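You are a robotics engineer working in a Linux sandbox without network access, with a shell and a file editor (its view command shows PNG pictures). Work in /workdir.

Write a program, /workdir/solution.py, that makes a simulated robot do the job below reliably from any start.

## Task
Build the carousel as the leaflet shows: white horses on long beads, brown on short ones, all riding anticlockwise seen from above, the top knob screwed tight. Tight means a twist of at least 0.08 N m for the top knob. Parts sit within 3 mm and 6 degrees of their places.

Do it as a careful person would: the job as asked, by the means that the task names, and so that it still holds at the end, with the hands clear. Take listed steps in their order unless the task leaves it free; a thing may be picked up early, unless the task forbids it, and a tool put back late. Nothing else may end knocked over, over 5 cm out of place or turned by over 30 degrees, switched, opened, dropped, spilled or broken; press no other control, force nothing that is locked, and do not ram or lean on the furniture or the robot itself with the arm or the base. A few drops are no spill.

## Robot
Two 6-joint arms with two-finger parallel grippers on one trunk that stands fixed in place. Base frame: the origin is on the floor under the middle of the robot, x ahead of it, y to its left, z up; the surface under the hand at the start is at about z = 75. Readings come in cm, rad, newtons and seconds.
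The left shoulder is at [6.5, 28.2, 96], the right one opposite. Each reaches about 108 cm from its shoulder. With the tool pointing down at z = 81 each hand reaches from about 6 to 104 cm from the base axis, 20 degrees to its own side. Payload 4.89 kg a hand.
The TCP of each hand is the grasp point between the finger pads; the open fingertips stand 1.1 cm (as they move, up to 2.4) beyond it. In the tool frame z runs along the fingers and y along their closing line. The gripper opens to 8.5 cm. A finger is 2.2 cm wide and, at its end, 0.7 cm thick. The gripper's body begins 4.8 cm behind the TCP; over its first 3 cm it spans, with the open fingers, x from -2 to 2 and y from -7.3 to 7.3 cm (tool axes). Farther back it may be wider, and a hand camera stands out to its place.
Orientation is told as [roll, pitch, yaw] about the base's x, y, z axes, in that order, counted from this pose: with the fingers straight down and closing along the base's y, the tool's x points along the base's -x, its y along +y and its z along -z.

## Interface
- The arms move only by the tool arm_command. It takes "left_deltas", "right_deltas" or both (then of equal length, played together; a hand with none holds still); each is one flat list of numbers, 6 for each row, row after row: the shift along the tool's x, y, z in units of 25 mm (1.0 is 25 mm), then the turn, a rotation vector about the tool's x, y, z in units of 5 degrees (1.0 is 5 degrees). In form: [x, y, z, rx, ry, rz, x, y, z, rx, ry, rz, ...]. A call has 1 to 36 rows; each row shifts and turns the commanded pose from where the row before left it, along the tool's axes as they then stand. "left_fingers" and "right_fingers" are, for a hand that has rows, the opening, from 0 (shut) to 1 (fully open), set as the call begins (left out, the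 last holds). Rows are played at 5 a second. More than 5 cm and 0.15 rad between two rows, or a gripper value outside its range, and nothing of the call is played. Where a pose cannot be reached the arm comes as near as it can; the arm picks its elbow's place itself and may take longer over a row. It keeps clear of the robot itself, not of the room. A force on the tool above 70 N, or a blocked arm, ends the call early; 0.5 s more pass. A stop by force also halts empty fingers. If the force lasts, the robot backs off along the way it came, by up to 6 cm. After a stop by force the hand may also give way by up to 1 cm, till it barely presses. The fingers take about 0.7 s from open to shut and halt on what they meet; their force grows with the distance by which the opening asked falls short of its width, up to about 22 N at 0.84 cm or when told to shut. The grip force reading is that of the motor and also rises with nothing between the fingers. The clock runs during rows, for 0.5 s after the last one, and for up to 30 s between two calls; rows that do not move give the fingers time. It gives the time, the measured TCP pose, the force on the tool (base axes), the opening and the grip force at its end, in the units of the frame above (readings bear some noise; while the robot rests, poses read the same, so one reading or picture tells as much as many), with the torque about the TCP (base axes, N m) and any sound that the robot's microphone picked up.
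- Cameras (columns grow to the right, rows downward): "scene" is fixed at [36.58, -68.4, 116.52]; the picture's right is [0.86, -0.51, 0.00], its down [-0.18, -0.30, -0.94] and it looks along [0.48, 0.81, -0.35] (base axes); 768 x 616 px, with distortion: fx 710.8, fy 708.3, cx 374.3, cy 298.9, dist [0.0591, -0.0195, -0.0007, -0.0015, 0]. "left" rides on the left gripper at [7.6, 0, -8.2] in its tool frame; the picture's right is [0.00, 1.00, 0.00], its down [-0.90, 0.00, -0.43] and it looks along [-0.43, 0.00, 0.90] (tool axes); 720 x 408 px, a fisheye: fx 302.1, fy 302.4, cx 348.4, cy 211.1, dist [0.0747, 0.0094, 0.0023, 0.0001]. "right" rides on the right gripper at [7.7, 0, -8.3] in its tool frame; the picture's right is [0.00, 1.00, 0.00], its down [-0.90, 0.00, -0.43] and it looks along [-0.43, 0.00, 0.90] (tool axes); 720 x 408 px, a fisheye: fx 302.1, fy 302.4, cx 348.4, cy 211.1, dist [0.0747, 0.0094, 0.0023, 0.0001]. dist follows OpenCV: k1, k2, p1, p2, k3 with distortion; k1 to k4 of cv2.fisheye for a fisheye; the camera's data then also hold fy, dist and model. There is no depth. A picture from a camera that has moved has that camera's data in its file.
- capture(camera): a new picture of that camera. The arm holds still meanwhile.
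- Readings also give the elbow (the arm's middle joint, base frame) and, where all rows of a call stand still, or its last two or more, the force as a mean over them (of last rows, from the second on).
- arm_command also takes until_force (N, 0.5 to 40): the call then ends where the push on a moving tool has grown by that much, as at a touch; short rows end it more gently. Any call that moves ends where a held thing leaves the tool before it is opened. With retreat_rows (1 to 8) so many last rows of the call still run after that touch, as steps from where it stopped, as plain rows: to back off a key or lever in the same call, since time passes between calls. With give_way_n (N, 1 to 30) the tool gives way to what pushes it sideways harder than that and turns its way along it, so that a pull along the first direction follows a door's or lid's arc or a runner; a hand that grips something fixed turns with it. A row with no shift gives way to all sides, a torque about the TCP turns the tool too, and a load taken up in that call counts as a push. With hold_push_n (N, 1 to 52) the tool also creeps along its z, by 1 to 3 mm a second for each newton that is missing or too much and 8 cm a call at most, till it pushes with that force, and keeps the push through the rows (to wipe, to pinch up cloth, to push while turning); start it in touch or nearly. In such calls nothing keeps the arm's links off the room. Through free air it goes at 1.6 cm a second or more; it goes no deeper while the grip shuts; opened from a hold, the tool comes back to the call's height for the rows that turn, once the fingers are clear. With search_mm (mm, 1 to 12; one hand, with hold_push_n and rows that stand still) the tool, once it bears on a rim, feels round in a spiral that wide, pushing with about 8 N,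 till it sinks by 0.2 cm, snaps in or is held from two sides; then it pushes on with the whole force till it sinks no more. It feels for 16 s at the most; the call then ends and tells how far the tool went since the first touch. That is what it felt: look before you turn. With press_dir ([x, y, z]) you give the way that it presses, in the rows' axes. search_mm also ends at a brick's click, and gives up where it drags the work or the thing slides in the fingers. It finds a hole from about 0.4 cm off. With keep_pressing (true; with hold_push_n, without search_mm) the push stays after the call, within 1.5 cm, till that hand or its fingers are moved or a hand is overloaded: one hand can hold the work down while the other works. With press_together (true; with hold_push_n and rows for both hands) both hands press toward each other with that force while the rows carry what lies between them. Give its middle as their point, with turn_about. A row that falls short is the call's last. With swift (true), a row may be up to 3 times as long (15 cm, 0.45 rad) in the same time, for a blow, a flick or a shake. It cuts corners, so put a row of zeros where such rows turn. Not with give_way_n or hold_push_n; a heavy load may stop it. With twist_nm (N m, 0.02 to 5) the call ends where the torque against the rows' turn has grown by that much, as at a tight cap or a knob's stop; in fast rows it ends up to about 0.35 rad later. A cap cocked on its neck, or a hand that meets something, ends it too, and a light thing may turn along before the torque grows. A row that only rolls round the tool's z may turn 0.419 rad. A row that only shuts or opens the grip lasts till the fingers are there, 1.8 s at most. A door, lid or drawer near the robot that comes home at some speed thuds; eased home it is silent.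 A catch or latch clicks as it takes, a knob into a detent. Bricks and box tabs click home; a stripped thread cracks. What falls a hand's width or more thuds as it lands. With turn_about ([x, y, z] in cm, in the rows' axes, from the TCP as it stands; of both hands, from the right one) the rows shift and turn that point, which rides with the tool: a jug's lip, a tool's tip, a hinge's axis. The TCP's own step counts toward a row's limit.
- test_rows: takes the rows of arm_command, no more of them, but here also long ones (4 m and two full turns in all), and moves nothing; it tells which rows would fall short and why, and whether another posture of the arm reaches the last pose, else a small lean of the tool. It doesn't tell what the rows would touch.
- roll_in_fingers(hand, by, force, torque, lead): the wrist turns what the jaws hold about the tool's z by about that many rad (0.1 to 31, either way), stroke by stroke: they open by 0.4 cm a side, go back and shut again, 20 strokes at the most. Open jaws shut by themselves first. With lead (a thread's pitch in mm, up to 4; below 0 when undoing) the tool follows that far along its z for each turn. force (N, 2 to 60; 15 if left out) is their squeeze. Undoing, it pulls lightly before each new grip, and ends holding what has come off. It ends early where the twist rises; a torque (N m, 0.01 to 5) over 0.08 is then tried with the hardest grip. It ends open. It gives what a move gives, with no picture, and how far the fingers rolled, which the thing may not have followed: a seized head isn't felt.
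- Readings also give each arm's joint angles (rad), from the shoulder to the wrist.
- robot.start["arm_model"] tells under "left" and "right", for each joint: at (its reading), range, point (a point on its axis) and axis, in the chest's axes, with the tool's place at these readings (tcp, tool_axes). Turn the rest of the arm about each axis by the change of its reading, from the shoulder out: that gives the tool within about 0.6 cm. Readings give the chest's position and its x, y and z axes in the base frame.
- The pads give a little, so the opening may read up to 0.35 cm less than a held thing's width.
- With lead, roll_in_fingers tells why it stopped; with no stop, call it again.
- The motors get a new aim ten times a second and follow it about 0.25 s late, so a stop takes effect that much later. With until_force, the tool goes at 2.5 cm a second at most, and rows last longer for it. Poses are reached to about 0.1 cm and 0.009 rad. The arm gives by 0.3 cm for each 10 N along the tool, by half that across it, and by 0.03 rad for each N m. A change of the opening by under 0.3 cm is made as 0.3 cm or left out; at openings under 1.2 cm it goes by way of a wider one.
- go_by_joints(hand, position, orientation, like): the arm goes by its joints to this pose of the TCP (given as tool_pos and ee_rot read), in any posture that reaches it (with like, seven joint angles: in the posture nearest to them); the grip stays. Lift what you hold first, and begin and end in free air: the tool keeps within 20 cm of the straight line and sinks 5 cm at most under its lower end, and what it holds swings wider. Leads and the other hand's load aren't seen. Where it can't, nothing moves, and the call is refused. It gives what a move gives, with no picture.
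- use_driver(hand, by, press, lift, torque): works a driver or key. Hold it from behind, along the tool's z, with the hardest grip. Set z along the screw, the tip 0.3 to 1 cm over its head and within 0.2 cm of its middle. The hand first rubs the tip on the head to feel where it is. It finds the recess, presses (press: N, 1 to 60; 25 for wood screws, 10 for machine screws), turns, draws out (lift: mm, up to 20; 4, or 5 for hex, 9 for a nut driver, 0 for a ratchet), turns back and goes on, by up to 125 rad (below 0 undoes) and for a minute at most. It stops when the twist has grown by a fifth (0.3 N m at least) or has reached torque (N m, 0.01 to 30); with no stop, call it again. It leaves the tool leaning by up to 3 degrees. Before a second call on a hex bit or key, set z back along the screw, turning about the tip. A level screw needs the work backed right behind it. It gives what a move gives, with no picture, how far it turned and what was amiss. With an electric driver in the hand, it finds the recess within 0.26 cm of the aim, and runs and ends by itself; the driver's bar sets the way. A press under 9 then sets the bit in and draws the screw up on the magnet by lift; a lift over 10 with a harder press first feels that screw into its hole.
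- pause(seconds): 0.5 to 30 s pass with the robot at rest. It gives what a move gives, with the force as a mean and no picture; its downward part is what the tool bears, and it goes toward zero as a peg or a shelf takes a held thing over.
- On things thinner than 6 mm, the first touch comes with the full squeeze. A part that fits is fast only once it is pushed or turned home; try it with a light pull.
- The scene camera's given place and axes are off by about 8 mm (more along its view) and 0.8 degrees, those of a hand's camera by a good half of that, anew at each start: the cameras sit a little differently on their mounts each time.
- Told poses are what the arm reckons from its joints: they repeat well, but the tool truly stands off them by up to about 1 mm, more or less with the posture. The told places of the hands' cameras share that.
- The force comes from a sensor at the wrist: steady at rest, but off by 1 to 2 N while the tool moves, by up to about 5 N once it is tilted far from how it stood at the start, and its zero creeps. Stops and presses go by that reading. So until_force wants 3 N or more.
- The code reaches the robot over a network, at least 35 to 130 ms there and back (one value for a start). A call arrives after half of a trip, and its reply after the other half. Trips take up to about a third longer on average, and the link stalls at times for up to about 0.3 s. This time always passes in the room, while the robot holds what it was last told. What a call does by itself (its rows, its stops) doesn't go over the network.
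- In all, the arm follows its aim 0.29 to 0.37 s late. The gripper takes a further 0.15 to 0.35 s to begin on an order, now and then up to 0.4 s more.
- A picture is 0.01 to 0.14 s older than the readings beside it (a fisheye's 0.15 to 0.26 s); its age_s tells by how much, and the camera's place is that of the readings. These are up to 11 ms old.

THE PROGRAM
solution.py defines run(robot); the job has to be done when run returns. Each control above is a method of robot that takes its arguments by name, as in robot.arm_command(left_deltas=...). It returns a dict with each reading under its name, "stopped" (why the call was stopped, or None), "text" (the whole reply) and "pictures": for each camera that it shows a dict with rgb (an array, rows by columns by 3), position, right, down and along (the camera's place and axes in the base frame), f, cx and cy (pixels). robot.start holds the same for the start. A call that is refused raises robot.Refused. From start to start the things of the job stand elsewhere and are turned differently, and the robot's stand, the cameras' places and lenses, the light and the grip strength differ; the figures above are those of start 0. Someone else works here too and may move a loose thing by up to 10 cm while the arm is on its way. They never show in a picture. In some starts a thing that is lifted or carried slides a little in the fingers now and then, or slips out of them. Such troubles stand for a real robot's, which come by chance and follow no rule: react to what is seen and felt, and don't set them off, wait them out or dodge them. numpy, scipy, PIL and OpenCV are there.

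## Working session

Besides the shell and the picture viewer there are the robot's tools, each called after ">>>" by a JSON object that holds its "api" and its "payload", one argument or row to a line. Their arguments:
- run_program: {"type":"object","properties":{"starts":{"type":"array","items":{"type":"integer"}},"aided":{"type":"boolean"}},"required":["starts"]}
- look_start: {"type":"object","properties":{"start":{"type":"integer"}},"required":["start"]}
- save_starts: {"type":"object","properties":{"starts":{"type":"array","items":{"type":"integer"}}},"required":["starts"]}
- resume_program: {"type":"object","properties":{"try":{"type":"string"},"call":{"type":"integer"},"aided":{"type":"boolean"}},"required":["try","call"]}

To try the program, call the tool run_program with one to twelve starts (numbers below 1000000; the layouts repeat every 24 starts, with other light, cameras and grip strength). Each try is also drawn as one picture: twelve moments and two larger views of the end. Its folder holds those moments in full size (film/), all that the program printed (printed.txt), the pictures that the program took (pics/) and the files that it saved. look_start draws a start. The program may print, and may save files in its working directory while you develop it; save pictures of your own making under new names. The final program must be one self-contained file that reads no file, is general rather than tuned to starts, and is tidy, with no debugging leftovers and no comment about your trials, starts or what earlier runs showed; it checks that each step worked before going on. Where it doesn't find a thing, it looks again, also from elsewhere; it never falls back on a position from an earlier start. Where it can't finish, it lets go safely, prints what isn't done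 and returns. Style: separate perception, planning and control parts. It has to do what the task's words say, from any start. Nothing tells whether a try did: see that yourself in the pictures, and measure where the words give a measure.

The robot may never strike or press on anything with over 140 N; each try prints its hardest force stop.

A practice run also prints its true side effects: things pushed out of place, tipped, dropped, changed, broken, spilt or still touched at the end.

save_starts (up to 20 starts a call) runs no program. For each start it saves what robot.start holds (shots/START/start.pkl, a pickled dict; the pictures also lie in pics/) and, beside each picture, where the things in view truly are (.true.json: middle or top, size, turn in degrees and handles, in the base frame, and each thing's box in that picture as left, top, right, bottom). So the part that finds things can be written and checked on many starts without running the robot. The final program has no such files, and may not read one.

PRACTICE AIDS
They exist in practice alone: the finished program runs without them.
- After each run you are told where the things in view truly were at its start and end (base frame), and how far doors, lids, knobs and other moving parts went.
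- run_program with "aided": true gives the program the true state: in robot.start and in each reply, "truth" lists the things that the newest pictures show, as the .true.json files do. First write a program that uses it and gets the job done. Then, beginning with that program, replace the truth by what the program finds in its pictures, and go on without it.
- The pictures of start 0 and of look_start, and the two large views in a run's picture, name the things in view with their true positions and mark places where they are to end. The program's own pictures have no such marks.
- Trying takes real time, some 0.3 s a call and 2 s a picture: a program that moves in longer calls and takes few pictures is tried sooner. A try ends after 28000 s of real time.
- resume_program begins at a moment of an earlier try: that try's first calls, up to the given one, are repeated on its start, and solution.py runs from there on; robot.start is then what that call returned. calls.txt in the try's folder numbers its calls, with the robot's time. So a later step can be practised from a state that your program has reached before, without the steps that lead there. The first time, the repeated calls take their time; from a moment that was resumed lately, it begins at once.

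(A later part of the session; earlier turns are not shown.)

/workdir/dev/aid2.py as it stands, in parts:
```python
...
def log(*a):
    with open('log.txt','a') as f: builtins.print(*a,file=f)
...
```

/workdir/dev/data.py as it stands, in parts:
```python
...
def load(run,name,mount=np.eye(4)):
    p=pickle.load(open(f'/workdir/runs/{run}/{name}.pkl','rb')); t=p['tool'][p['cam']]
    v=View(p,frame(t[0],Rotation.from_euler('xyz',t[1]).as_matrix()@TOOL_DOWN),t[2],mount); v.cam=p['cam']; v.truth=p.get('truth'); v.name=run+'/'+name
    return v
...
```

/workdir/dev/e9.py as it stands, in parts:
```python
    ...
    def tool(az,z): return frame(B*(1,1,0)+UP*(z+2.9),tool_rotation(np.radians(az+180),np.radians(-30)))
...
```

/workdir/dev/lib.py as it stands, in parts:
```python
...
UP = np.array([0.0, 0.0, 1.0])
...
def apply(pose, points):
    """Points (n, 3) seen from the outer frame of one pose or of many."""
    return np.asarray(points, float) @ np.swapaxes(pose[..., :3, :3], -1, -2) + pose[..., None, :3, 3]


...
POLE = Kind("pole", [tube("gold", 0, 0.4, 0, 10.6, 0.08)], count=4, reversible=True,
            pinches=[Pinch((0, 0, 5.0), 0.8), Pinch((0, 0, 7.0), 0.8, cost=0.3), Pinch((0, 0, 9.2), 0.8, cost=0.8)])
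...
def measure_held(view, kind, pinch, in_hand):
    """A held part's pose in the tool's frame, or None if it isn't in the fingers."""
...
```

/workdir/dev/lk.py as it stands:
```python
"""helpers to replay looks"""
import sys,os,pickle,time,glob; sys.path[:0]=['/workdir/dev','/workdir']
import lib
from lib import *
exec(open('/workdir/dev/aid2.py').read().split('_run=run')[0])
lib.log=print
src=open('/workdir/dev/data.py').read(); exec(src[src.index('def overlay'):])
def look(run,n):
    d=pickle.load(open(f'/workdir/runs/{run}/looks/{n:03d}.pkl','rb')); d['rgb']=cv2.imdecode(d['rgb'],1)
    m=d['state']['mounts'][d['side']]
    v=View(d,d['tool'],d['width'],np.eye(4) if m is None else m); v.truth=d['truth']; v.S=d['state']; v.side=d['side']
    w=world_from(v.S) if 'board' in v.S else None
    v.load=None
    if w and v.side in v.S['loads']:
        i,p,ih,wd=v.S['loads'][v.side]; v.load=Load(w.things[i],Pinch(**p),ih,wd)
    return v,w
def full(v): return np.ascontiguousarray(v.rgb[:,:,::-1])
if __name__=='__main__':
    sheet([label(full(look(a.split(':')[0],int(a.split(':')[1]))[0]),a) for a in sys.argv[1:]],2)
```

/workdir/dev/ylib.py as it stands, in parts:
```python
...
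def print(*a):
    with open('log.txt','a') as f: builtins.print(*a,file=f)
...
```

```bash
cd /workdir; sed -n 1155,1245p runs/023_start198/log.txt | cut -c1-200
```

```text
FETCH knob [ 73.94 -36.53  77.79] right (168, 30) w 2.8 open 4.3 cost 0.3 [ 1.14 -0.24  4.35]
      .902 r t 1980.0 n 34 [ 75.61 -36.84  83.4 ] e [-0.17  0.08 -0.08] F [-0.8 -0.8  0.2] -0.07 w 4.4 right_fin  
   LOOK 174 call 904 cpu 320 knob [74.0, -36.5, 77.8] y-90 t0 z75.9; horse [81.4, -9.3, 83.0] y-45 t0 z80.2; bead [81.3, -9.2, 81.0] y179 t0 z80.3
   examine knob [sup 0.83 n 53] [ 0.11  0.1  -0.02]
      .905 r t 1982.0 n 1 [ 75.87 -36.75  83.42] e [-0.02  0.07 -0.05] F [-1.1 -1.1  0.1] -0.1 w 4.4   
      .906 r t 1984.4 n 9 [ 74.77 -36.58  79.03] e [ 0.02 -0.   -0.09] F [-0.9 -0.3  0.2] -0.03 w 4.4 until_for  
      .907 r t 1986.4 n 1 [ 74.75 -36.57  79.08] e [-0.01  0.01 -0.02] F [-0.9 -0.7  0.1] -0.06 w 2.75 right_fin  
      .908 r t 1987.7 n 3 [ 74.74 -36.57  81.7 ] e [-0.02  0.01  0.01] F [-1.4 -0.9 -0.9] -0.1 w 2.75   
LINE UP knob None (35, 30) cost 0.3 open 4.2 [-0.96 -0.66  4.35] 8
      .909 r t 1993.3 n 25 [80.2  -8.93 98.25] e [ 0.04  0.   -0.06] F [-1.3  0.3 -0.5] -0.03 w 2.75   
   LOOK 175 call 911 cpu 320 knob [81.0, -8.4, 97.0] y137 t0 z95.1; canopy [85.0, -5.6, 90.9] y-67 t0 z88.7; column [85.0, -5.6, 85.7] y110 t0 z81.5
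   held knob [sup 0.78 n 70] [ 0.04  0.04 -0.1 ] [-0.91 -1.35 -0.  ]
   spindle [sup 0.73 n 130] [85.07 -5.59 94.19]
      .912 r t 1995.9 n 3 [84.4  -5.92 98.02] e [ 0.01  0.04 -0.06] F [-1.1  0.3  0. ] -0.02 w 2.75   
      .913 r t 1996.7 n 1 [84.39 -5.91 97.7 ] e [ 0.    0.05 -0.03] F [-1.2  0.8  0.4] -0.06 w 2.75   
      .914 r t 1997.5 n 1 [84.46 -5.98 97.7 ] e [ 0.08  0.02 -0.05] F [-1.9  0.5  0.3] -0.06 w 2.75   
INJECT knob [84.38, -5.91, 97.69]
      .917 r t 2001.0 n 1 [84.38 -5.91 97.69] e [ 0.07  0.08 -0.08] F [-2.3  1.1  0.6] -0.05 w 2.75  the held thing left the tool (INJECTED) 
      .918 r t 2001.9 n 1 [84.38 -5.91 97.69] e [0. 0. 0.] F [-2.4  1.2  0.6] -0.06 w 2.75 right_fin  
      .919 r t 2002.7 n 1 [84.4  -6.02 97.73] e [ 0.02 -0.05  0.  ] F [-1.3  1.8  0.6] -0.04 w 2.75   
      .920 r t 2004.2 n 6 [84.36 -5.96 97.73] e [-0.03  0.01  0.7 ] F [-0.8  1.8  1.1] -0.03 w 2.75 until_for stopped in row 5 (right hand): the force on the tool changed by as muc 
   peck [0. 0. 0.] depth -0.26 [-0.02  0.01  0.26]
      .921 r t 2005.0 n 1 [84.36 -5.95 97.73] e [0.   0.01 0.  ] F [-0.8  1.7  0.6] -0.04 w 2.75   
      .922 r t 2005.9 n 1 [84.48 -5.93 97.72] e [-0.02 -0.05 -0.01] F [-2.2  0.7  1.5] -0.03 w 2.75   
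      .923 r t 2006.7 n 1 [84.52 -5.88 97.76] e [-0.01 -0.05  0.02] F [-2.2 -0.6  1. ] 0.0 w 2.75   
      .924 r t 2008.1 n 6 [84.48 -5.91 97.75] e [-0.05 -0.07  0.71] F [-1.9 -0.5  0.7] 0.02 w 2.75 until_for stopped in row 4 (right hand): the force on the tool changed by as muc 
   peck [0.11 0.08 0.  ] depth -0.27 [0.08 0.04 0.27]
      .925 r t 2008.9 n 1 [84.49 -5.91 97.75] e [0.01 0.   0.02] F [-1.8 -0.4  0.6] 0.02 w 2.75   
      .926 r t 2009.8 n 1 [84.39 -5.96 97.71] e [ 0.12  0.08 -0.02] F [ 0.1  1.5 -0.1] 0.02 w 2.75   
      .927 r t 2010.7 n 1 [84.23 -6.07 97.75] e [0.05 0.03 0.01] F [0.2 1.2 0.3] -0.01 w 2.75   
      .928 r t 2011.5 n 1 [84.26 -6.05 97.74] e [0.04 0.02 0.02] F [0.5 1.5 2.4] -0.03 w 2.75   
      .929 r t 2013.0 n 6 [84.32 -5.99 97.72] e [0.09 0.08 0.7 ] F [0.5 1.4 1.4] -0.01 w 2.75 until_for stopped in row 5 (right hand): the force on the tool changed by as muc 
   peck [-0.11 -0.08 -0.  ] depth -0.24 [-0.06 -0.03  0.24]
      .930 r t 2013.8 n 1 [84.29 -6.03 97.73] e [-0.03 -0.04  0.  ] F [0.  1.8 0.9] -0.05 w 2.75   
      .931 r t 2014.7 n 1 [84.3  -5.93 97.74] e [-0.   -0.09  0.01] F [ 0.5 -0.2  0.7] -0.05 w 2.75   
      .932 r t 2015.5 n 1 [84.25 -5.89 97.75] e [-0.06 -0.12  0.03] F [ 0.5 -0.5  0.8] -0.06 w 2.75   
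      .933 r t 2016.4 n 1 [84.26 -5.82 97.75] e [-0.09 -0.09  0.05] F [ 0.4 -1.3  2.5] -0.06 w 2.75   
      .934 r t 2017.2 n 1 [84.34 -5.8  97.75] e [-0.04 -0.06  0.06] F [-0.4 -1.7  2.6] -0.06 w 2.75   
      .935 r t 2018.6 n 6 [84.34 -5.9  97.73] e [-0.04 -0.15  0.73] F [-1.  -1.2  1. ] -0.04 w 2.75 until_for stopped in row 4 (right hand): the force on the tool changed by as muc 
   peck [-0.08  0.11  0.  ] depth -0.25 [-0.05  0.05  0.25]
      .936 r t 2019.4 n 1 [84.37 -5.85 97.74] e [0.03 0.05 0.01] F [-1.5 -1.1  0.4] -0.03 w 2.75   
      .937 r t 2020.3 n 1 [84.39 -5.93 97.72] e [-0.08  0.14 -0.01] F [-2.7  0.1  0.5] -0.05 w 2.75   
      .938 r t 2021.1 n 1 [84.52 -6.   97.76] e [-0.01  0.19  0.03] F [-3.6  1.5  0.7] -0.04 w 2.75   
      .939 r t 2021.9 n 1 [84.49 -6.11 97.76] e [-0.    0.14  0.05] F [-2.9  2.8  0.2] -0.05 w 2.75   
      .940 r t 2023.2 n 6 [84.48 -6.07 97.74] e [-0.01  0.16  0.73] F [-2.7  2.3  0.3] -0.03 w 2.75 until_for stopped in row 4 (right hand): the force on the tool changed by as muc 
   peck [ 0.08 -0.11 -0.  ] depth -0.27 [ 0.1  -0.09  0.27]
      .941 r t 2024.1 n 1 [84.46 -6.15 97.75] e [-0.02 -0.08  0.02] F [-2.1  2.8  0.7] 0.02 w 2.75   
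      .942 r t 2025.0 n 1 [84.45 -6.04 98.09] e [ 0.06 -0.08  0.01] F [-0.7  0.2 -0.2] 0.01 w 2.75   
LINE UP knob None (35, 31) cost 0.3 open 4.2 [-1.02 -0.67  4.33] 8
      .943 r t 2026.3 n 3 [80.16 -9.02 98.89] e [ 0.03 -0.05  0.5 ] F [0.8 1.6 8.3] -0.05 w 2.75   
   LOOK 176 call 945 cpu 320 knob [80.8, -8.7, 96.9] y134 t1 z94.9; canopy [81.6, -8.1, 91.9] y-61 t16 z87.2; column [82.6, -7.1, 86.9] y116 t16 z82.4
   held knob [sup 0.77 n 68] [ 0.11 -0.   -0.76] [-0.38 -0.02  0.01]
   spindle [sup 0.02 n 130] [85.09 -5.53 94.1 ]
LINE UP knob None (35, 31) cost 0.3 open 4.2 [-1.03 -0.66  4.33] 8
      .946 r t 2028.6 n 2 [80.23 -8.92 99.  ] e [ 0.03 -0.03 -0.14] F [-0.3  0.7  0.6] -0.01 w 2.75   
   LOOK 177 call 948 cpu 320 knob [80.9, -8.6, 97.0] y134 t1 z95.1; canopy [81.7, -7.9, 91.9] y-61 t15 z87.3; column [82.7, -7.0, 86.9] y116 t15 z82.4
   held knob [sup 0.77 n 66] [ 0.03 -0.04 -0.07] [-0.29 -0.3  -0.  ]
   spindle [sup 0.03 n 126] [85.01 -5.55 94.1 ]
LINE UP knob None (35, 32) cost 0.3 open 4.2 [-1.04 -0.66  4.33] 8
      .949 r t 2030.9 n 2 [ 80.23  -8.95 100.67] e [-0.   -0.04 -0.14] F [-1.2  0.6 -0.1] -0.04 w 2.75   
   LOOK 178 call 951 cpu 320 knob [80.9, -8.6, 98.7] y134 t1 z96.7; canopy [85.9, -6.1, 91.4] y-60 t6 z88.2; column [85.5, -5.8, 86.3] y117 t6 z81.9
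   held knob [sup 0.86 n 67] [-0.03  0.   -0.01] [-0.23 -0.32  0.  ]
   spindle [sup 0.42 n 122] [85.75 -5.61 94.13]
      .952 r t 2033.4 n 3 [85.08 -5.97 98.76] e [-0.02 -0.05 -0.09] F [-1.   0.3 -0.1] -0.02 w 2.75   
      .953 r t 2034.2 n 1 [85.06 -5.98 98.58] e [-0.04 -0.06  0.08] F [-1.4  0.3  3.1] -0.02 w 2.75   
      .954 r t 2035.1 n 1 [85.13 -5.88 98.59] e [-0.   -0.02  0.16] F [-1.1  0.   3.8] -0.02 w 2.75   
      .955 r t 2035.9 n 1 [85.12 -5.89 98.58] e [ 0.03 -0.    0.22] F [-1.2  0.4  5.2] -0.04 w 2.75   
      .956 r t 2036.7 n 1 [85.1  -5.9  98.57] e [0.04 0.   0.26] F [-1.4  0.4  6.6] -0.04 w 2.75   
      .957 r t 2038.1 n 6 [85.09 -5.9  98.6 ] e [0.02 0.   0.95] F [-1.2  0.1  1.8] 0.01 w 2.75 until_for stopped in row 4 (right hand): the force on the tool changed by as muc 
   peck [0. 0. 0.] depth -0.35 [-0.01  0.01  0.35]
      .958 r t 2039.0 n 1 [85.04 -5.92 98.59] e [-0.05 -0.02  0.09] F [-1.   0.3  3.9] -0.01 w 2.75   
      .959 r t 2039.8 n 1 [85.09 -5.8  98.58] e [-0.04 -0.06  0.08] F [ 0.2 -1.4  3.9] 0.0 w 2.75   
      .960 r t 2040.8 n 1 [85.04 -5.63 98.18] e [-0.11  0.04 -0.25] F [-1.3  0.1  0.3] -0.01 w 2.75   
      .961 r t 2041.6 n 1 [85.25 -5.79 98.64] e [ 0.02 -0.02 -0.07] F [-1.3  0.5  0. ] -0.04 w 2.75   
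      .962 r t 2042.4 n 1 [85.14 -5.73 98.51] e [ 0.01 -0.01 -0.04] F [-0.8  0.5  0.4] -0.02 w 2.75   
      .963 r t 2044.3 n 6 [85.13 -5.66 97.77] e [ 0.    0.06 -0.08] F [-1.2  1.   1. ] -0.02 w 2.75 until_for  
   peck [0.03 0.19 0.  ] depth 0.48 [ 0.02  0.26 -0.48]
      .964 r t 2045.7 n 1 [85.12 -5.66 97.77] e [-0.01  0.05 -0.06] F [-1.4  0.5  0.9] -0.02 w 4.17 right_fin  
      .965 r t 2047.1 n 4 [ 84.16  -6.4  102.06] e [ 0.07 -0.03 -0.09] F [-0.9  0.3 -0.2] -0.01 w 4.17   
   LOOK 179 call 967 cpu 321 
   seated knob [sup 0.09 n 51] [-0.01 -0.    0.01] [-0.17 -0.31 -0.  ]
      .968 r t 2049.4 n 2 [ 83.39  -6.88 104.95] e [-0.01 -0.06 -0.06] F [-1.2  0.8 -0.1] -0.05 w 4.17   
   LOOK 180 call 970 cpu 321 
   seated knob [sup 0.07 n 45] [-0.08  0.12 -0.01] [-0.11 -0.3  -0.  ]
      .971 r t 2054.5 n 16 [ 53.06 -39.06 107.88] e [ 0.06 -0.06 -0.12] F [-1.1  0.1  0.7] 0.01 w 4.17   
      .972 l t 2059.5 n 22 [ 65.25  19.27 106.8 ] e [ 0.04 -0.04  0.02] F [-0.7 -0.1  0.1] -0.05 w 8.52 left_fing  
   LOOK 181 call 974 cpu 321 
      .975 l t 2063.7 n 12 [ 72.64  21.11 103.02] e [ 0.04  0.02 -0.03] F [-0.9 -0.7  0.7] -0.04 w 8.52 left_fing  
   LOOK 182 call 977 cpu 321 
      .978 l t 2072.4 n 34 [ 71.39  25.31 103.67] e [-0.02 -0.02 -0.02] F [-0.1 -0.3 -0.2] -0.03 w 8.52 left_fing  
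   LOOK 183 call 980 cpu 321 
```

```bash
cd /workdir/dev; cat > p1.py <<'EOF'
from lk import *
run=sys.argv[1]
for n in map(int,sys.argv[2:]):
    v,w=look(run,n)
    for t in v.truth:
        if t['name'].split()[-1] in('pole','deck') or 'pole' in t['name']:
            print(n,{k:t[k] for k in t if k not in('box','boxes')})
    if v.load:
        P=v.tool@v.load.in_hand; print('believed before',apply(P,[(0,0,0),(0,0,10.6)]))
        ih=measure_held(v,POLE,v.load.pinch,v.load.in_hand); print('measured',apply(v.tool@ih,[(0,0,0),(0,0,10.6)]))
EOF
python p1.py 023_start201 31 32 | cut -c1-330; python lk.py 023_start201:30 023_start201:31 023_start201:32 023_start201:34; sed -n 262,345p ../runs/023_start201/log.txt | grep -v "^      \." | cut -c1-200
```

```text
31 {'name': 'carousel deck', 'centre': [84.9, -5.6, 79.8], 'size': [15.0, 15.0, 3.4], 'yaw': 141.0, 'tilt': 0, 'foot_top_z': [78.1, 81.5]}
31 {'name': 'carousel pole', 'centre': [74.0, 19.5, 81.2], 'size': [0.8, 0.8, 10.6], 'yaw': -90.0, 'tilt': 0, 'foot_top_z': [75.9, 86.5]}
31 {'name': 'carousel pole', 'centre': [74.0, 14.5, 81.2], 'size': [0.8, 0.8, 10.6], 'yaw': -90.0, 'tilt': 0, 'foot_top_z': [75.9, 86.5]}
31 {'name': 'carousel pole', 'centre': [74.0, 9.5, 81.2], 'size': [0.8, 0.8, 10.6], 'yaw': -90.0, 'tilt': 0, 'foot_top_z': [75.9, 86.5]}
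31 {'name': 'carousel pole', 'centre': [76.2, -8.4, 86.5], 'size': [0.8, 0.8, 10.6], 'yaw': -106.0, 'tilt': 2, 'foot_top_z': [81.2, 91.8]}
believed before [[76.33 -8.27 81.18]
 [76.38 -8.29 91.78]]
   held pole [sup 0.55 n 24] [ 0.05  0.12 -0.01] [ 1.36 -0.16 -0.  ]
   slid? [sup 0.57 n 24] [0.51 0.62 0.06] [ 4.07 -2.63 -0.07]
measured [[76.41 -8.17 81.16]
 [76.37 -8.42 91.76]]
32 {'name': 'carousel deck', 'centre': [85.0, -5.5, 79.8], 'size': [15.0, 15.0, 3.4], 'yaw': 142.0, 'tilt': 0, 'foot_top_z': [78.1, 81.5]}
32 {'name': 'carousel pole', 'centre': [74.0, 19.5, 81.2], 'size': [0.8, 0.8, 10.6], 'yaw': -90.0, 'tilt': 0, 'foot_top_z': [75.9, 86.5]}
32 {'name': 'carousel pole', 'centre': [74.0, 14.5, 81.2], 'size': [0.8, 0.8, 10.6], 'yaw': -90.0, 'tilt': 0, 'foot_top_z': [75.9, 86.5]}
32 {'name': 'carousel pole', 'centre': [74.0, 9.5, 81.2], 'size': [0.8, 0.8, 10.6], 'yaw': -90.0, 'tilt': 0, 'foot_top_z': [75.9, 86.5]}
32 {'name': 'carousel pole', 'centre': [76.1, -8.4, 86.7], 'size': [0.8, 0.8, 10.6], 'yaw': -107.0, 'tilt': 3, 'foot_top_z': [81.3, 92.0]}
believed before [[76.34 -8.28 81.34]
 [76.32 -8.28 91.94]]
   held pole [sup 0.56 n 24] [ 0.02  0.02 -0.01] [ 0.28 -0.28  0.  ]
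   slid? [sup 0.56 n 24] [ 0.11  0.08 -0.02] [ 0.65 -0.82  0.  ]
measured [[76.36 -8.27 81.33]
 [76.28 -8.3  91.93]]
   LOOK 33 call 201 cpu 51 pole [76.2, -8.6, 86.7] y-105 t4 z81.3; column [85.0, -5.5, 85.7] y59 t0 z81.5; horse [71.0, -4.5, 78.7] y-108 t0 z75.9
   held pole [sup 0.58 n 24] [-0.   -0.01 -0.01] [-0.22  0.28 -0.  ]
   slid? [sup 0.58 n 24] [-0.01 -0.01 -0.02] [-0.21  0.28 -0.01]
   deck [sup 0.81 n 258] [85.04 -5.59 78.09] 0.3976678336345433
   peck [-0.  0.  0.] depth 0.22 [-0.01 -0.04 -0.22]
   peck [-0.13  0.2   0.  ] depth 0.20 [-0.1   0.22 -0.2 ]
   peck [ 0.13 -0.2  -0.  ] depth 0.18 [ 0.18 -0.19 -0.18]
   peck [-0.2  -0.13  0.  ] depth 0.21 [-0.19 -0.14 -0.21]
   peck [ 0.2   0.13 -0.  ] depth 0.34 [ 0.25  0.12 -0.34]
LINE UP pole 2 (32, 29) cost 0.3 open 2.2 [-0.98 -0.58  4.35] 8
   LOOK 34 call 225 cpu 51 pole [76.2, -8.6, 86.7] y-105 t4 z81.4; column [85.0, -5.5, 85.7] y60 t0 z81.5; horse [71.0, -4.5, 78.7] y-108 t0 z75.9
   held pole [sup 0.56 n 24] [0.04 0.04 0.03] [ 0.27 -0.42  0.  ]
   slid? [sup 0.52 n 24] [0.08 0.09 0.04] [ 0.54 -0.65  0.01]
   deck [sup 0.82 n 257] [85.01 -5.57 78.1 ] 1.7515725469337293
   peck [-0.  0.  0.] depth 0.19 [-0.04 -0.   -0.19]
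   peck [-0.28  0.06  0.  ] depth 0.19 [-0.3   0.08 -0.19]
   peck [ 0.28 -0.06 -0.  ] depth 0.16 [ 0.25 -0.07 -0.16]
   peck [-0.06 -0.28  0.  ] depth 0.17 [-0.07 -0.36 -0.17]
   peck [ 0.06  0.28 -0.  ] depth 0.18 [ 0.01  0.32 -0.18]
TROUBLE Trouble the pole doesn't go on
   LOOK 35 call 252 cpu 52 pole [79.6, -6.6, 86.1] y-104 t4 z80.8; column [85.0, -5.5, 85.7] y61 t0 z81.5; deck [85.0, -5.5, 79.8] y145 t0 z78.1
   held pole [sup 0.79 n 24] [ 0.08  0.02 -0.02] [ 0.19 -0.32 -0.01]
ASIDE pole [ 66.07 -22.5   75.9 ] (180, 28) cost 1.1
   LOOK 36 call 255 cpu 52 pole [66.4, -22.6, 83.2] y43 t4 z77.9; horse [66.2, -13.4, 78.7] y-28 t0 z75.9; bead [74.0, -30.5, 77.4] y-90 t0 z75.9
   held pole [sup 0.48 n 24] [ 0.04 -0.01  0.01] [-0.43 -0.44  0.  ]
   slid? [sup 0.49 n 24] [0.17 0.15 0.01] [ 0.45 -1.13  0.03]
FETCH pole [ 66.06 -22.54  81.2 ] right (-180, 38) w 0.8 open 2.3 cost 0.2 [ 1.47 -0.    4.25]
   LOOK 37 call 262 cpu 53 horse [66.2, -13.4, 78.7] y-28 t0 z75.9; bead [74.0, -30.5, 77.4] y-90 t0 z75.9; pole [57.8, -22.4, 75.6] y101 t103 z73.9
   examine pole [sup 0.02 n 20] [-0.07  0.06  0.  ]
   near canopy [sup 0.00 n 0]
```

View /workdir/v/a.png

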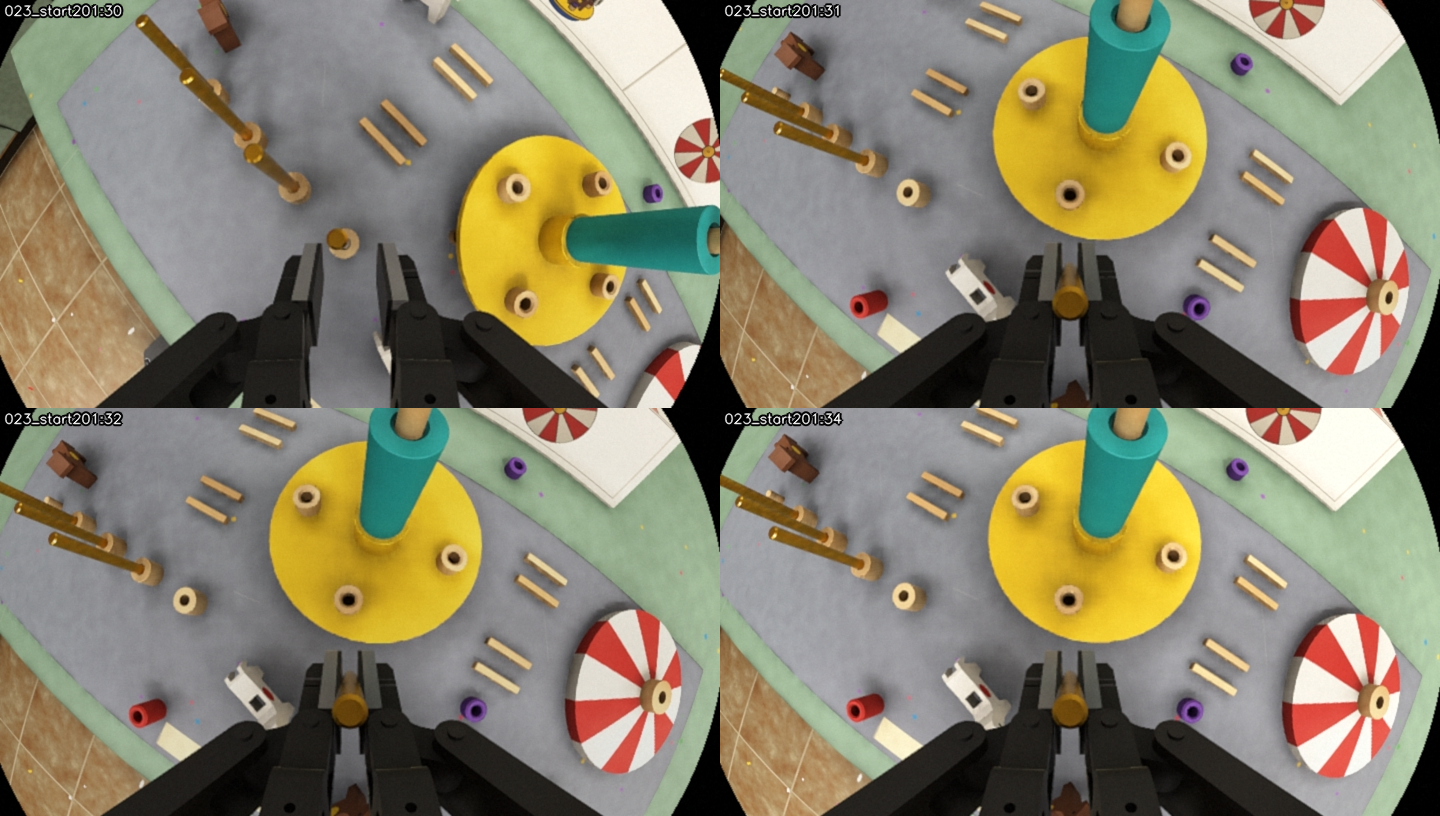

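```bash
cd /workdir/dev; cat > p2.py <<'EOF'
from lk import *
run=sys.argv[1]
for n in range(int(sys.argv[2]),int(sys.argv[3])):
    d=pickle.load(open(f'/workdir/runs/{run}/looks/{n:03d}.pkl','rb'))
    print(n,d['state']['calls'],[(t['centre'][:2],t['tilt']) for t in d['truth'] if 'pole' in t['name']])
EOF
python p2.py 023_start201 8 31; sed -n 119,184p ../runs/023_start201/log.txt | cut -c1-170
cd ../runs; python - <<'EOF'
import glob,re,collections
C=collections.defaultdict(list)
for f in sorted(glob.glob('0[12]*/log.txt')):
    if int(f[:3])<16: continue
    kind=None;n=0;last=None
    for l in open(f):
        if l.startswith('FETCH') or l.startswith('WORLD'):
            if kind and n: C[kind].append((n,f[:12],last))
            kind=None;n=0
        if l.startswith('LINE UP'): kind=re.match(r'LINE UP (.*?) (None|\d)',l).group(1)
        if 'peck' in l: n+=1; last=l.strip()
for k,v in C.items():
    print(k,len(v),sorted(collections.Counter(x[0] for x in v).items()))
for x in C['pole']:
    if x[0]>2: print(x)
EOF
```

```text
8 30 [([74.0, 19.5], 0), ([74.0, 14.5], 0), ([74.0, 9.5], 0), ([74.0, 4.5], 0)]
9 33 [([74.0, 19.5], 0), ([74.0, 14.5], 0), ([74.0, 9.5], 0), ([74.0, 4.5], 0)]
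10 37 [([74.0, 19.5], 0), ([74.0, 14.5], 0), ([74.0, 9.5], 0), ([74.0, 4.5], 0)]
11 44 [([74.0, 19.5], 0), ([74.0, 14.5], 0), ([74.0, 9.5], 0), ([74.0, 4.5], 0)]
12 47 [([74.0, 19.5], 0), ([74.0, 14.5], 0), ([74.0, 9.5], 0), ([74.0, 4.5], 0)]
13 55 [([74.0, 19.5], 0), ([74.0, 14.5], 0), ([74.0, 9.5], 0), ([74.0, 4.5], 0)]
14 65 [([74.0, 19.5], 0), ([74.0, 14.5], 0), ([74.0, 9.5], 0), ([74.0, 4.5], 0)]
15 68 [([74.0, 19.5], 0), ([74.0, 14.5], 0), ([74.0, 9.5], 0), ([74.0, 4.5], 0)]
16 71 [([74.0, 19.5], 0), ([74.0, 14.5], 0), ([74.0, 9.5], 0), ([74.0, 4.5], 0)]
17 74 [([74.0, 19.5], 0), ([74.0, 14.5], 0), ([74.0, 9.5], 0), ([74.0, 4.5], 0)]
18 77 [([74.0, 19.5], 0), ([74.0, 14.5], 0), ([74.0, 9.5], 0), ([74.0, 4.5], 0)]
19 81 [([74.0, 19.5], 0), ([74.0, 14.5], 0), ([74.0, 9.5], 0), ([74.0, 4.5], 0)]
20 84 [([74.0, 19.5], 0), ([74.0, 14.5], 0), ([74.0, 9.5], 0), ([74.0, 4.5], 0)]
21 87 [([74.0, 19.5], 0), ([74.0, 14.5], 0), ([74.0, 9.5], 0), ([74.0, 4.5], 0)]
22 90 [([74.0, 19.5], 0), ([74.0, 14.5], 0), ([74.0, 9.5], 0), ([74.0, 4.5], 0)]
23 93 [([74.0, 19.5], 0), ([74.0, 14.5], 0), ([74.0, 9.5], 0), ([74.0, 4.5], 0)]
24 97 [([74.0, 19.5], 0), ([74.0, 14.5], 0), ([74.0, 9.5], 0), ([74.0, 4.5], 0)]
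25 105 [([74.0, 19.5], 0), ([74.0, 14.5], 0), ([74.0, 9.5], 0), ([74.0, 4.5], 0)]
26 118 [([74.0, 19.5], 0), ([74.0, 14.5], 0), ([74.0, 9.5], 0), ([74.0, 4.5], 0)]
27 121 [([74.0, 19.5], 0), ([74.0, 14.5], 0), ([74.0, 9.5], 0), ([74.0, 4.5], 0)]
28 128 [([74.0, 19.5], 0), ([74.0, 14.5], 0), ([74.0, 9.5], 0), ([74.0, 4.5], 0)]
29 140 [([74.0, 19.5], 0), ([74.0, 14.5], 0), ([74.0, 9.5], 0), ([74.0, 4.5], 0)]
30 144 [([74.0, 19.5], 0), ([74.0, 14.5], 0), ([74.0, 9.5], 0), ([74.1, 4.7], 3)]
FETCH deck [92.51 28.15 77.59] left (-24, 50) w 3.2 open 4.7 cost 0.5 [-1.74  0.77  4.08]
      .95 l t 216.1 n 15 [89.76 29.36 83.33] e [-0.03  0.   -0.14] F [ 0.4  0.5 -0.7] -0.06 w 4.71 left_fing  
   LOOK 24 call 97 cpu 46 deck [92.4, 28.1, 77.6] y176 t0 z75.9; horse [78.4, 24.4, 78.7] y-107 t0 z75.9; horse [92.5, 14.8, 78.7] y-85 t0 z75.9
   examine deck [sup 0.69 n 279] [-0.01 -0.02 -0.04]
   near pole [sup 0.00 n 0]
   near pole [sup 0.00 n 0]
   near brown horse [sup 0.00 n 0]
      .98 l t 218.5 n 1 [89.78 29.38 83.45] e [-0.    0.04  0.02] F [ 0.9  0.3 -0.4] -0.08 w 4.71   
      .99 l t 221.2 n 10 [91.6  28.62 79.37] e [0.08 0.06 0.02] F [ 0.6  0.5 -0.2] -0.08 w 4.71 until_for  
      .100 l t 222.1 n 1 [91.47 28.58 79.34] e [0.01 0.06 0.  ] F [ 1.2  0.3 -0.3] -0.09 w 4.71   
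      .101 l t 223.6 n 1 [91.48 28.58 79.36] e [0.02 0.05 0.02] F [ 1.2  0.  -0.1] -0.09 w 3.16 left_fing  
      .102 l t 224.9 n 3 [91.47 28.6  81.89] e [ 0.01  0.06 -0.05] F [ 0.9  0.2 -2. ] -0.08 w 3.16   
LINE UP deck None (-59, 51) cost 1.0 open 4.6 [-1.01  1.64  4.07] 8
      .103 l t 228.2 n 13 [78.2   5.94 98.61] e [ 0.02 -0.    0.  ] F [ 1.8  0.  -0.3] -0.17 w 3.16   
   LOOK 25 call 105 cpu 46 deck [78.8, 5.0, 96.8] y142 t0 z95.0; pole [74.0, 4.5, 81.2] y-90 t0 z75.9; pole [74.0, 9.5, 81.2] y-90 t0 z75.9
   held deck [sup 0.55 n 280] [ 0.09 -0.04 -0.16] [-0.5  -0.29  1.22]
   slid? [sup 0.55 n 280] [ 0.1  -0.04 -0.18] [-0.66 -0.33  1.19]
   spindle [sup 0.48 n 60] [85.14 -5.64 94.1 ]
      .106 l t 233.6 n 12 [84.48 -4.7  98.34] e [-0.   -0.03 -0.04] F [ 1.7  0.1 -0.1] -0.16 w 3.16   
      .107 l t 234.5 n 1 [84.51 -4.59 98.01] e [ 0.03  0.08 -0.02] F [ 1.7 -0.1 -0.2] -0.15 w 3.16   
      .108 l t 235.4 n 1 [84.48 -4.71 97.99] e [ 0.01  0.04 -0.05] F [1.7 0.3 0. ] -0.17 w 3.16   
      .109 l t 236.3 n 1 [84.48 -4.71 98.08] e [ 0.   -0.01  0.01] F [1.6 0.4 0.1] -0.18 w 3.16   
      .110 l t 237.2 n 1 [84.53 -4.62 98.04] e [0.05 0.05 0.02] F [1.6 0.2 0.4] -0.17 w 3.16   
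      .111 l t 241.5 n 18 [84.44 -4.52 96.  ] e [-0.05  0.14  0.02] F [ 1.2 -0.6  0.5] -0.13 w 3.16 until_for  
   peck [ 0. -0.  0.] depth 1.78 [-0.05  0.15 -1.78]
      .112 l t 247.8 n 28 [84.51 -4.55 82.03] e [ 0.03  0.12 -0.05] F [1.3 0.1 0.3] -0.16 w 3.16 until_for  
      .113 l t 248.7 n 1 [84.48 -4.64 82.14] e [0.01 0.09 0.04] F [1.8 1.1 0. ] -0.18 w 3.16   
      .114 l t 250.6 n 6 [84.48 -4.63 81.57] e [-0.    0.04 -0.01] F [ 1.8 -0.2  0.4] -0.15 w 3.16 until_for  
   home [-0.    0.04 -0.21]
      .115 l t 251.9 n 1 [84.48 -4.63 81.58] e [-0.    0.04  0.01] F [1.6 0.  1.6] -0.14 w 4.56 left_fing  
      .116 l t 253.4 n 4 [83.5  -3.01 85.64] e [ 0.02  0.01 -0.  ] F [ 2.1 -0.2  0.8] -0.18 w 4.56   
   LOOK 26 call 118 cpu 47 deck [85.0, -5.6, 79.8] y142 t0 z78.1; pole [74.0, 4.5, 81.2] y-90 t0 z75.9; horse [71.0, -4.5, 78.7] y-108 t0 z75.9
   deck [sup 0.74 n 246] [85.11 -5.57 77.99] -0.01931093062825302
   seated deck [sup 0.76 n 246] [ 0.01 -0.01 -0.17] [-0.42  0.02 -0.03]
WORLD call 118 [85.11 -5.57 75.9 ] canopy [ 86.6 -33.1  78.1]; column [79.5 15.2 80.1]; pole [74.1 14.5 81.2]; pole [74.1  9.5 81.2]; pole [74.1 19.5 81.2]; pole [74.1  4
FETCH column [79.51 15.24 80.09] left (-132, 30) w 2.7 open 4.2 cost 0.3 [0.78 0.87 4.35]
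      .119 l t 260.6 n 23 [80.74 16.62 88.38] e [-0.02 -0.02  0.1 ] F [1.3 0.1 0.8] -0.03 w 4.15 left_fing  
   LOOK 27 call 121 cpu 48 column [79.4, 15.2, 80.1] y-33 t0 z75.9; pole [74.0, 14.5, 81.2] y-90 t0 z75.9; pole [74.0, 19.5, 81.2] y-90 t0 z75.9
   examine column [sup 0.78 n 63] [-0.03 -0.03  0.02]
   near white horse [sup 0.00 n 0]
   near brown horse [sup 0.00 n 0]
      .122 l t 262.9 n 1 [80.71 16.63 88.22] e [-0.02  0.02 -0.08] F [ 1.3 -0.1  0.4] -0.04 w 4.15   
      .123 l t 265.4 n 9 [79.92 15.8  84.  ] e [-0.03  0.06  0.05] F [1.1 0.2 0.7] -0.02 w 4.15 until_for  
      .124 l t 267.3 n 1 [79.93 15.8  84.  ] e [-0.02  0.04  0.04] F [0.9 0.1 0.9] -0.01 w 2.76 left_fing  
      .125 l t 268.6 n 3 [79.93 15.79 86.52] e [-0.01  0.03 -0.05] F [ 1.  -0.3 -0.1] -0.05 w 2.76   
LINE UP column None (-42, 30) cost 0.3 open 4.2 [-0.85  0.77  4.35] 8
      .126 l t 272.1 n 14 [ 80.72  -1.55 103.17] e [-0.01  0.06 -0.03] F [ 0.9  0.3 -0.3] -0.08 w 2.76   
   LOOK 28 call 128 cpu 48 
   held column [sup 0.71 n 72] [-0.02 -0.12  0.08] [-0.1  -0.23  0.03]
   spindle [sup 0.60 n 29] [85.06 -5.47 94.1 ]
      .129 l t 275.1 n 3 [ 84.41  -4.97 102.65] e [ 0.01 -0.05 -0.06] F [0.8 0.2 0.4] -0.06 w 2.76   
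      .130 l t 276.0 n 1 [ 84.44  -4.85 102.36] e [ 0.04  0.07 -0.  ] F [ 0.8 -0.1  0.3] -0.04 w 2.76   
      .131 l t 276.9 n 1 [ 84.42  -4.96 102.32] e [ 0.05  0.02 -0.04] F [ 1.  -0.1  0.2] -0.06 w 2.76   
      .132 l t 277.8 n 1 [ 84.42  -4.96 102.39] e [ 0.06 -0.02 -0.01] F [ 0.6 -0.2 -0.2] -0.03 w 2.76   
      .133 l t 282.1 n 18 [ 84.39  -4.93 100.29] e [ 0.02  0.01 -0.06] F [ 1.7 -0.6  0.1] -0.05 w 2.76 until_for  
   peck [ 0. -0.  0.] depth 1.82 [ 0.01  0.   -1.82]
      .134 l t 287.2 n 22 [84.34 -4.96 89.65] e [-0.06 -0.04 -0.16] F [ 0.5 -1.   0.6] -0.08 w 2.76 until_for  
      .135 l t 288.1 n 1 [84.38 -4.87 89.77] e [-0.05  0.03 -0.14] F [ 0.6 -1.5 -0.2] -0.06 w 2.76   
      .136 l t 290.1 n 6 [84.36 -4.94 89.6 ] e [-0.04 -0.02  0.29] F [ 1.  -0.4  1.2] -0.06 w 2.76 until_for stopped in row 6 (left hand): the force on the tool changed b
   home [-0.04 -0.02  0.09]
      .137 l t 291.6 n 1 [84.36 -4.93 89.59] e [ 0.    0.01 -0.01] F [0.9 0.1 0.6] -0.06 w 4.12 left_fing  
      .138 l t 293.1 n 4 [83.49 -4.07 93.92] e [-0.02  0.1  -0.03] F [0.9 0.3 0. ] -0.08 w 4.12   
   LOOK 29 call 140 cpu 48 column [85.0, -5.5, 85.7] y57 t0 z81.5; deck [84.9, -5.6, 79.8] y141 t0 z78.1; pole [74.0, 4.5, 81.2] y-90 t0 z75.9
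   seated column [sup 0.89 n 43] [-0.02 -0.01  0.07] [0.02 0.06 0.  ]
WORLD call 140 [85.06 -5.47 75.9 ] canopy [ 86.6 -33.1  78.1]; pole [74.1 14.5 81.2]; pole [74.1  9.5 81.2]; pole [74.1 19.5 81.2]; pole [74.1  4.5 81.2]; white horse [71
FETCH pole [74.1   4.47 81.18] right (48, 30) w 0.8 open 2.3 cost 0.2 [-0.78 -0.87  4.35]
canopy 28 [(1, 20), (3, 4), (4, 2), (5, 2)]
knob 31 [(1, 28), (7, 1), (9, 1), (17, 1)]
deck 31 [(1, 21), (2, 7), (3, 2), (7, 1)]
column 30 [(1, 27), (2, 2), (5, 1)]
pole 119 [(1, 110), (2, 1), (3, 7), (20, 1)]
short bead 54 [(1, 54)]
long bead 55 [(1, 54), (3, 1)]
brown horse 54 [(1, 51), (2, 2), (6, 1)]
white horse 54 [(1, 53), (3, 1)]
(3, '020_start76/', 'peck [-0.11  0.08 -0.  ] depth 0.68 [-0.08  0.08 -0.68]')
(3, '020_start81/', 'peck [-0.11  0.09 -0.  ] depth 0.71 [-0.12  0.07 -0.71]')
(3, '020_start95/', 'peck [-0.12  0.08 -0.  ] depth 0.62 [-0.13  0.08 -0.62]')
(3, '022_start104', 'peck [-0.11  0.08 -0.  ] depth 0.68 [-0.08  0.08 -0.68]')
(3, '022_start97/', 'peck [-0.11  0.08 -0.  ] depth 0.68 [-0.15  0.02 -0.68]')
(3, '023_start198', 'peck [-0.1  0.1 -0. ] depth 0.63 [-0.06  0.12 -0.63]')
(20, '023_start201', 'peck [ 0.06  0.28 -0.  ] depth 0.18 [ 0.01  0.32 -0.18]')
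(3, '023_start201', 'peck [-0.09  0.11 -0.  ] depth 0.66 [-0.06  0.09 -0.66]')
```

```bash
cd /workdir; sed -n '373,386p;476,486p;577,587p;668,696p' runs/023_start198/log.txt | cut -c1-200; cd dev; python - <<'EOF'
import pickle,re
for l in open('/workdir/runs/023_start198/log.txt').readlines()[372:676]:
    pass
EOF
grep -n "FETCH pole" ../runs/0*/log.txt | grep " 76.[23]" | cut -c1-140
```

```text
FETCH pole [76.14  7.63 76.3 ] left (76, -30) w 0.8 open 2.3 cost 2.2 [0.28 1.13 4.35]
      .291 r t 638.5 n 45 [ 52.98 -38.8  108.04] e [-0.02  0.2   0.04] F [0.3 0.3 0.2] 0.03 w 2.36   
      .292 l t 645.9 n 34 [77.51 13.26 83.19] e [-0.04 -0.02  0.  ] F [-0.7 -0.3 -0.1] 0.05 w 2.24 left_fing  
   LOOK 56 call 294 cpu 118 pole [76.3, 7.5, 76.3] y-14 t90 z75.8; pole [74.0, 4.5, 81.2] y-90 t0 z75.9; horse [69.3, 16.2, 78.7] y-118 t0 z75.9
   examine pole [sup 0.49 n 118] [ 0.04 -0.06 -0.  ]
   near white horse [sup 0.00 n 0]
      .295 l t 648.1 n 1 [77.61 13.23 83.22] e [0.01 0.01 0.04] F [-0.5  0.3  0.5] 0.07 w 2.24   
      .296 l t 650.8 n 10 [77.39 12.11 78.76] e [ 0.07  0.02 -0.08] F [-0.1 -0.2  0.2] 0.03 w 2.24 until_for  
      .297 l t 651.6 n 1 [77.32 12.06 78.87] e [ 0.05 -0.02 -0.02] F [-0.3 -0.1  0. ] 0.02 w 2.24   
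      .298 l t 653.0 n 1 [77.31 12.19 79.19] e [0.04 0.11 0.3 ] F [-0.5  1.1  6.8] 0.07 w 0.0 left_fing  
      .299 l t 654.7 n 1 [77.31 12.2  79.21] e [0.03 0.11 0.28] F [-0.6  0.2  0. ] 0.06 w 2.28 left_fing  
      .300 l t 655.9 n 3 [77.63 13.25 83.11] e [ 0.03  0.03 -0.07] F [-0.6 -0.3 -0.5] 0.04 w 2.28   
TROUBLE Mislaid the fingers didn't close on the part
      .301 l t 663.4 n 34 [ 52.88  39.03 107.81] e [-0.12  0.03 -0.19] F [ 0.1  0.6 -0.1] -0.07 w 2.28   
FETCH pole [76.22  7.61 76.29] left (78, -45) w 0.8 open 2.3 cost 2.6 [0.35 1.69 4.16]
      .366 l t 837.6 n 34 [77.58 14.21 82.85] e [0.02 0.04 0.02] F [0.2 1.  0.1] 0.01 w 2.28 left_fing  
   LOOK 77 call 368 cpu 175 pole [76.4, 7.5, 76.3] y-11 t90 z75.8; horse [69.3, 16.2, 78.7] y-118 t0 z75.9; pole [74.0, 4.5, 81.2] y-90 t0 z75.9
   examine pole [sup 0.59 n 111] [ 0.07 -0.12  0.  ]
      .369 l t 839.9 n 1 [77.58 14.08 82.88] e [-0.06  0.03  0.05] F [-0.3  0.7  0.1] 0.06 w 2.28   
      .370 l t 842.5 n 10 [77.29 12.31 78.71] e [-0.   -0.05  0.04] F [0.  0.8 0.3] 0.05 w 2.28 until_for  
      .371 l t 843.9 n 1 [77.34 12.33 79.  ] e [ 0.05 -0.02  0.32] F [-0.5  0.6  8.1] 0.03 w 0.0 left_fing  
      .372 l t 845.6 n 1 [77.29 12.35 78.94] e [-0.01  0.01  0.21] F [0.  0.5 0.5] 0.04 w 2.28 left_fing  
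      .373 l t 846.8 n 3 [77.61 14.01 82.77] e [-0.03 -0.04 -0.06] F [-0.8  0.6 -0.4] 0.09 w 2.28   
TROUBLE Mislaid the fingers didn't close on the part
      .374 l t 854.3 n 34 [ 53.06  38.99 108.04] e [ 0.06 -0.01  0.04] F [ 0.2  0.9 -0.6] -0.09 w 2.28   
FETCH pole [76.26  7.62 76.29] left (79, -30) w 0.8 open 1.6 cost 2.9 [0.23 1.14 4.35]
      .439 l t 1030.2 n 34 [76.6   9.1  83.25] e [ 0.02 -0.11  0.06] F [-0.6  0.8  0.4] 0.04 w 1.6 left_fing  
   LOOK 98 call 441 cpu 233 pole [74.0, 4.5, 81.2] y-90 t0 z75.9; pole [76.4, 7.5, 76.3] y-11 t90 z75.8; horse [69.3, 16.2, 78.7] y-118 t0 z75.9
   examine pole [sup 0.57 n 137] [ 0.04 -0.08 -0.  ]
      .442 l t 1032.5 n 1 [76.65  9.21 83.14] e [ 0.03  0.07 -0.05] F [-0.5  0.2  0.6] 0.04 w 1.6   
      .443 l t 1035.0 n 9 [76.46  8.02 78.87] e [0.07 0.03 0.03] F [ 0.  -0.7  1.1] 0.03 w 1.6 until_for  
      .444 l t 1036.7 n 1 [76.52  8.09 79.2 ] e [0.11 0.09 0.35] F [-0.6  0.   2.3] 0.04 w 0.0 left_fing stopped in row 1 (left hand): the held thing left the tool; the comman 
      .445 l t 1038.0 n 1 [76.52  8.09 79.19] e [ 0.    0.   -0.01] F [-0.5  0.3  0. ] 0.04 w 1.6 left_fing  
      .446 l t 1039.2 n 3 [76.62  9.1  83.1 ] e [ 0.   -0.04 -0.09] F [-0.4  0.5 -0.3] 0.03 w 1.6   
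TROUBLE Mislaid the fingers didn't close on the part
      .447 l t 1046.7 n 34 [ 52.98  39.03 107.98] e [-0.02  0.03 -0.02] F [ 0.8  0.7 -0.6] -0.08 w 1.6   
FETCH pole [76.67  7.56 76.29] left (78, -30) w 0.8 open 2.3 cost 1.5 [0.23 1.14 4.35]
      .512 l t 1205.6 n 34 [76.97  9.19 83.1 ] e [-0.02  0.04 -0.09] F [-0.4  0.5  0.6] 0.03 w 2.31 left_fing  
   LOOK 119 call 514 cpu 275 pole [74.0, 4.5, 81.2] y-90 t0 z75.9; pole [76.8, 7.4, 76.3] y-12 t90 z75.7; horse [69.3, 16.2, 78.7] y-118 t0 z75.9
   examine pole [sup 0.58 n 137] [ 0.04 -0.09 -0.  ]
   near white horse [sup 0.39 n 30]
      .515 l t 1207.8 n 1 [77.08  9.15 83.22] e [0.04 0.09 0.04] F [-0.2  0.5 -0.1] 0.0 w 2.31   
      .516 l t 1210.4 n 10 [76.84  7.96 78.87] e [0.03 0.04 0.03] F [ 0.8 -1.4  3. ] 0.02 w 2.31 until_for  
      .517 l t 1211.6 n 1 [76.76  7.99 78.71] e [-0.06  0.06 -0.14] F [-0.1  0.4  0.3] 0.03 w 0.8 left_fing  
      .518 l t 1212.9 n 3 [76.78  7.98 81.39] e [-0.03  0.04 -0.04] F [ 0.5 -0.1 -0.1] -0.05 w 0.8   
LINE UP pole 3 (6, 60) cost 0.7 open 2.2 [-2.23 -0.22  3.9 ] 8
      .519 l t 1219.2 n 28 [74.92 -2.49 87.04] e [ 0.07  0.   -0.07] F [0.4 1.6 0.1] -0.27 w 0.8   
   LOOK 120 call 521 cpu 275 pole [77.4, -2.2, 86.5] y-77 t179 z81.2; pole [74.0, 4.5, 81.2] y-90 t0 z75.9; pole [81.3, -9.3, 84.2] y-102 t0 z78.9
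   held pole [sup 0.62 n 114] [-0.03  0.11  0.06] [ 3.15  0.13 -0.01]
   deck [sup 0.66 n 174] [84.83 -5.58 78.01] 0.4822417363319268
      .522 l t 1221.4 n 2 [78.5  -2.06 86.37] e [-0.05  0.07 -0.05] F [-0.2  2.2 -0.8] -0.34 w 0.8   
      .523 l t 1222.2 n 1 [78.58 -2.1  86.08] e [0.03 0.03 0.01] F [ 0.2  1.7 -1. ] -0.27 w 0.8   
      .524 l t 1223.1 n 1 [78.57 -2.1  86.08] e [0.06 0.03 0.01] F [ 0.5  1.9 -1. ] -0.3 w 0.8   
      .525 l t 1225.3 n 8 [78.56 -2.12 85.09] e [ 0.04  0.01 -0.03] F [-0.1  1.8 -0.6] -0.27 w 0.77 until_for  
   peck [0. 0. 0.] depth 0.73 [ 0.02 -0.01 -0.73]
      .526 l t 1226.1 n 1 [78.57 -2.16 84.82] e [ 0.02 -0.02  0.  ] F [ 0.1  1.6 -0.4] -0.31 w 0.77 until_for  
      .527 l t 1228.0 n 6 [78.55 -2.18 84.44] e [ 0.   -0.04  0.12] F [0.9 2.1 4. ] -0.32 w 0.77 until_for  
   home [ 0.   -0.04 -0.08]
      .528 l t 1229.8 n 1 [78.54 -2.18 84.44] e [-0.01 -0.04  0.1 ] F [0.5 2.4 0. ] -0.35 w 2.24 left_fing  
      .529 l t 1231.2 n 4 [76.26 -2.37 88.16] e [-0.05 -0.01 -0.09] F [ 0.6  1.8 -0.4] -0.27 w 2.24   
   LOOK 121 call 531 cpu 275 pole [81.7, -1.9, 84.2] y-76 t176 z78.9; column [85.1, -5.6, 85.7] y22 t0 z81.5; pole [81.5, -9.4, 84.2] y-102 t3 z78.9
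   deck [sup 0.68 n 189] [84.86 -5.54 78.04] -0.4616467674258287
   seated pole [sup 0.84 n 111] [ 0.39  0.04 -0.05] [0.17 0.85 0.  ]
TROUBLE Mislaid no pole is to be seen
      .533 l t 1244.0 n 51 [ 52.99  38.91 108.01] e [-0.01 -0.09  0.01] F [ 1.2  1.1 -0.7] -0.14 w 2.24   
../runs/023_start198/log.txt:373:FETCH pole [76.14  7.63 76.3 ] left (76, -30) w 0.8 open 2.3 cost 2.2 [0.28 1.13 4.35]
../runs/023_start198/log.txt:476:FETCH pole [76.22  7.61 76.29] left (78, -45) w 0.8 open 2.3 cost 2.6 [0.35 1.69 4.16]
../runs/023_start198/log.txt:577:FETCH pole [76.26  7.62 76.29] left (79, -30) w 0.8 open 1.6 cost 2.9 [0.23 1.14 4.35]
../runs/023_start198/log.txt:668:FETCH pole [76.67  7.56 76.29] left (78, -30) w 0.8 open 2.3 cost 1.5 [0.23 1.14 4.35]
../runs/023_start205/log.txt:380:FETCH pole [77.46  5.59 76.28] left (40, -30) w 0.8 open 2.3 cost 1.2 [0.89 0.75 4.35]
```

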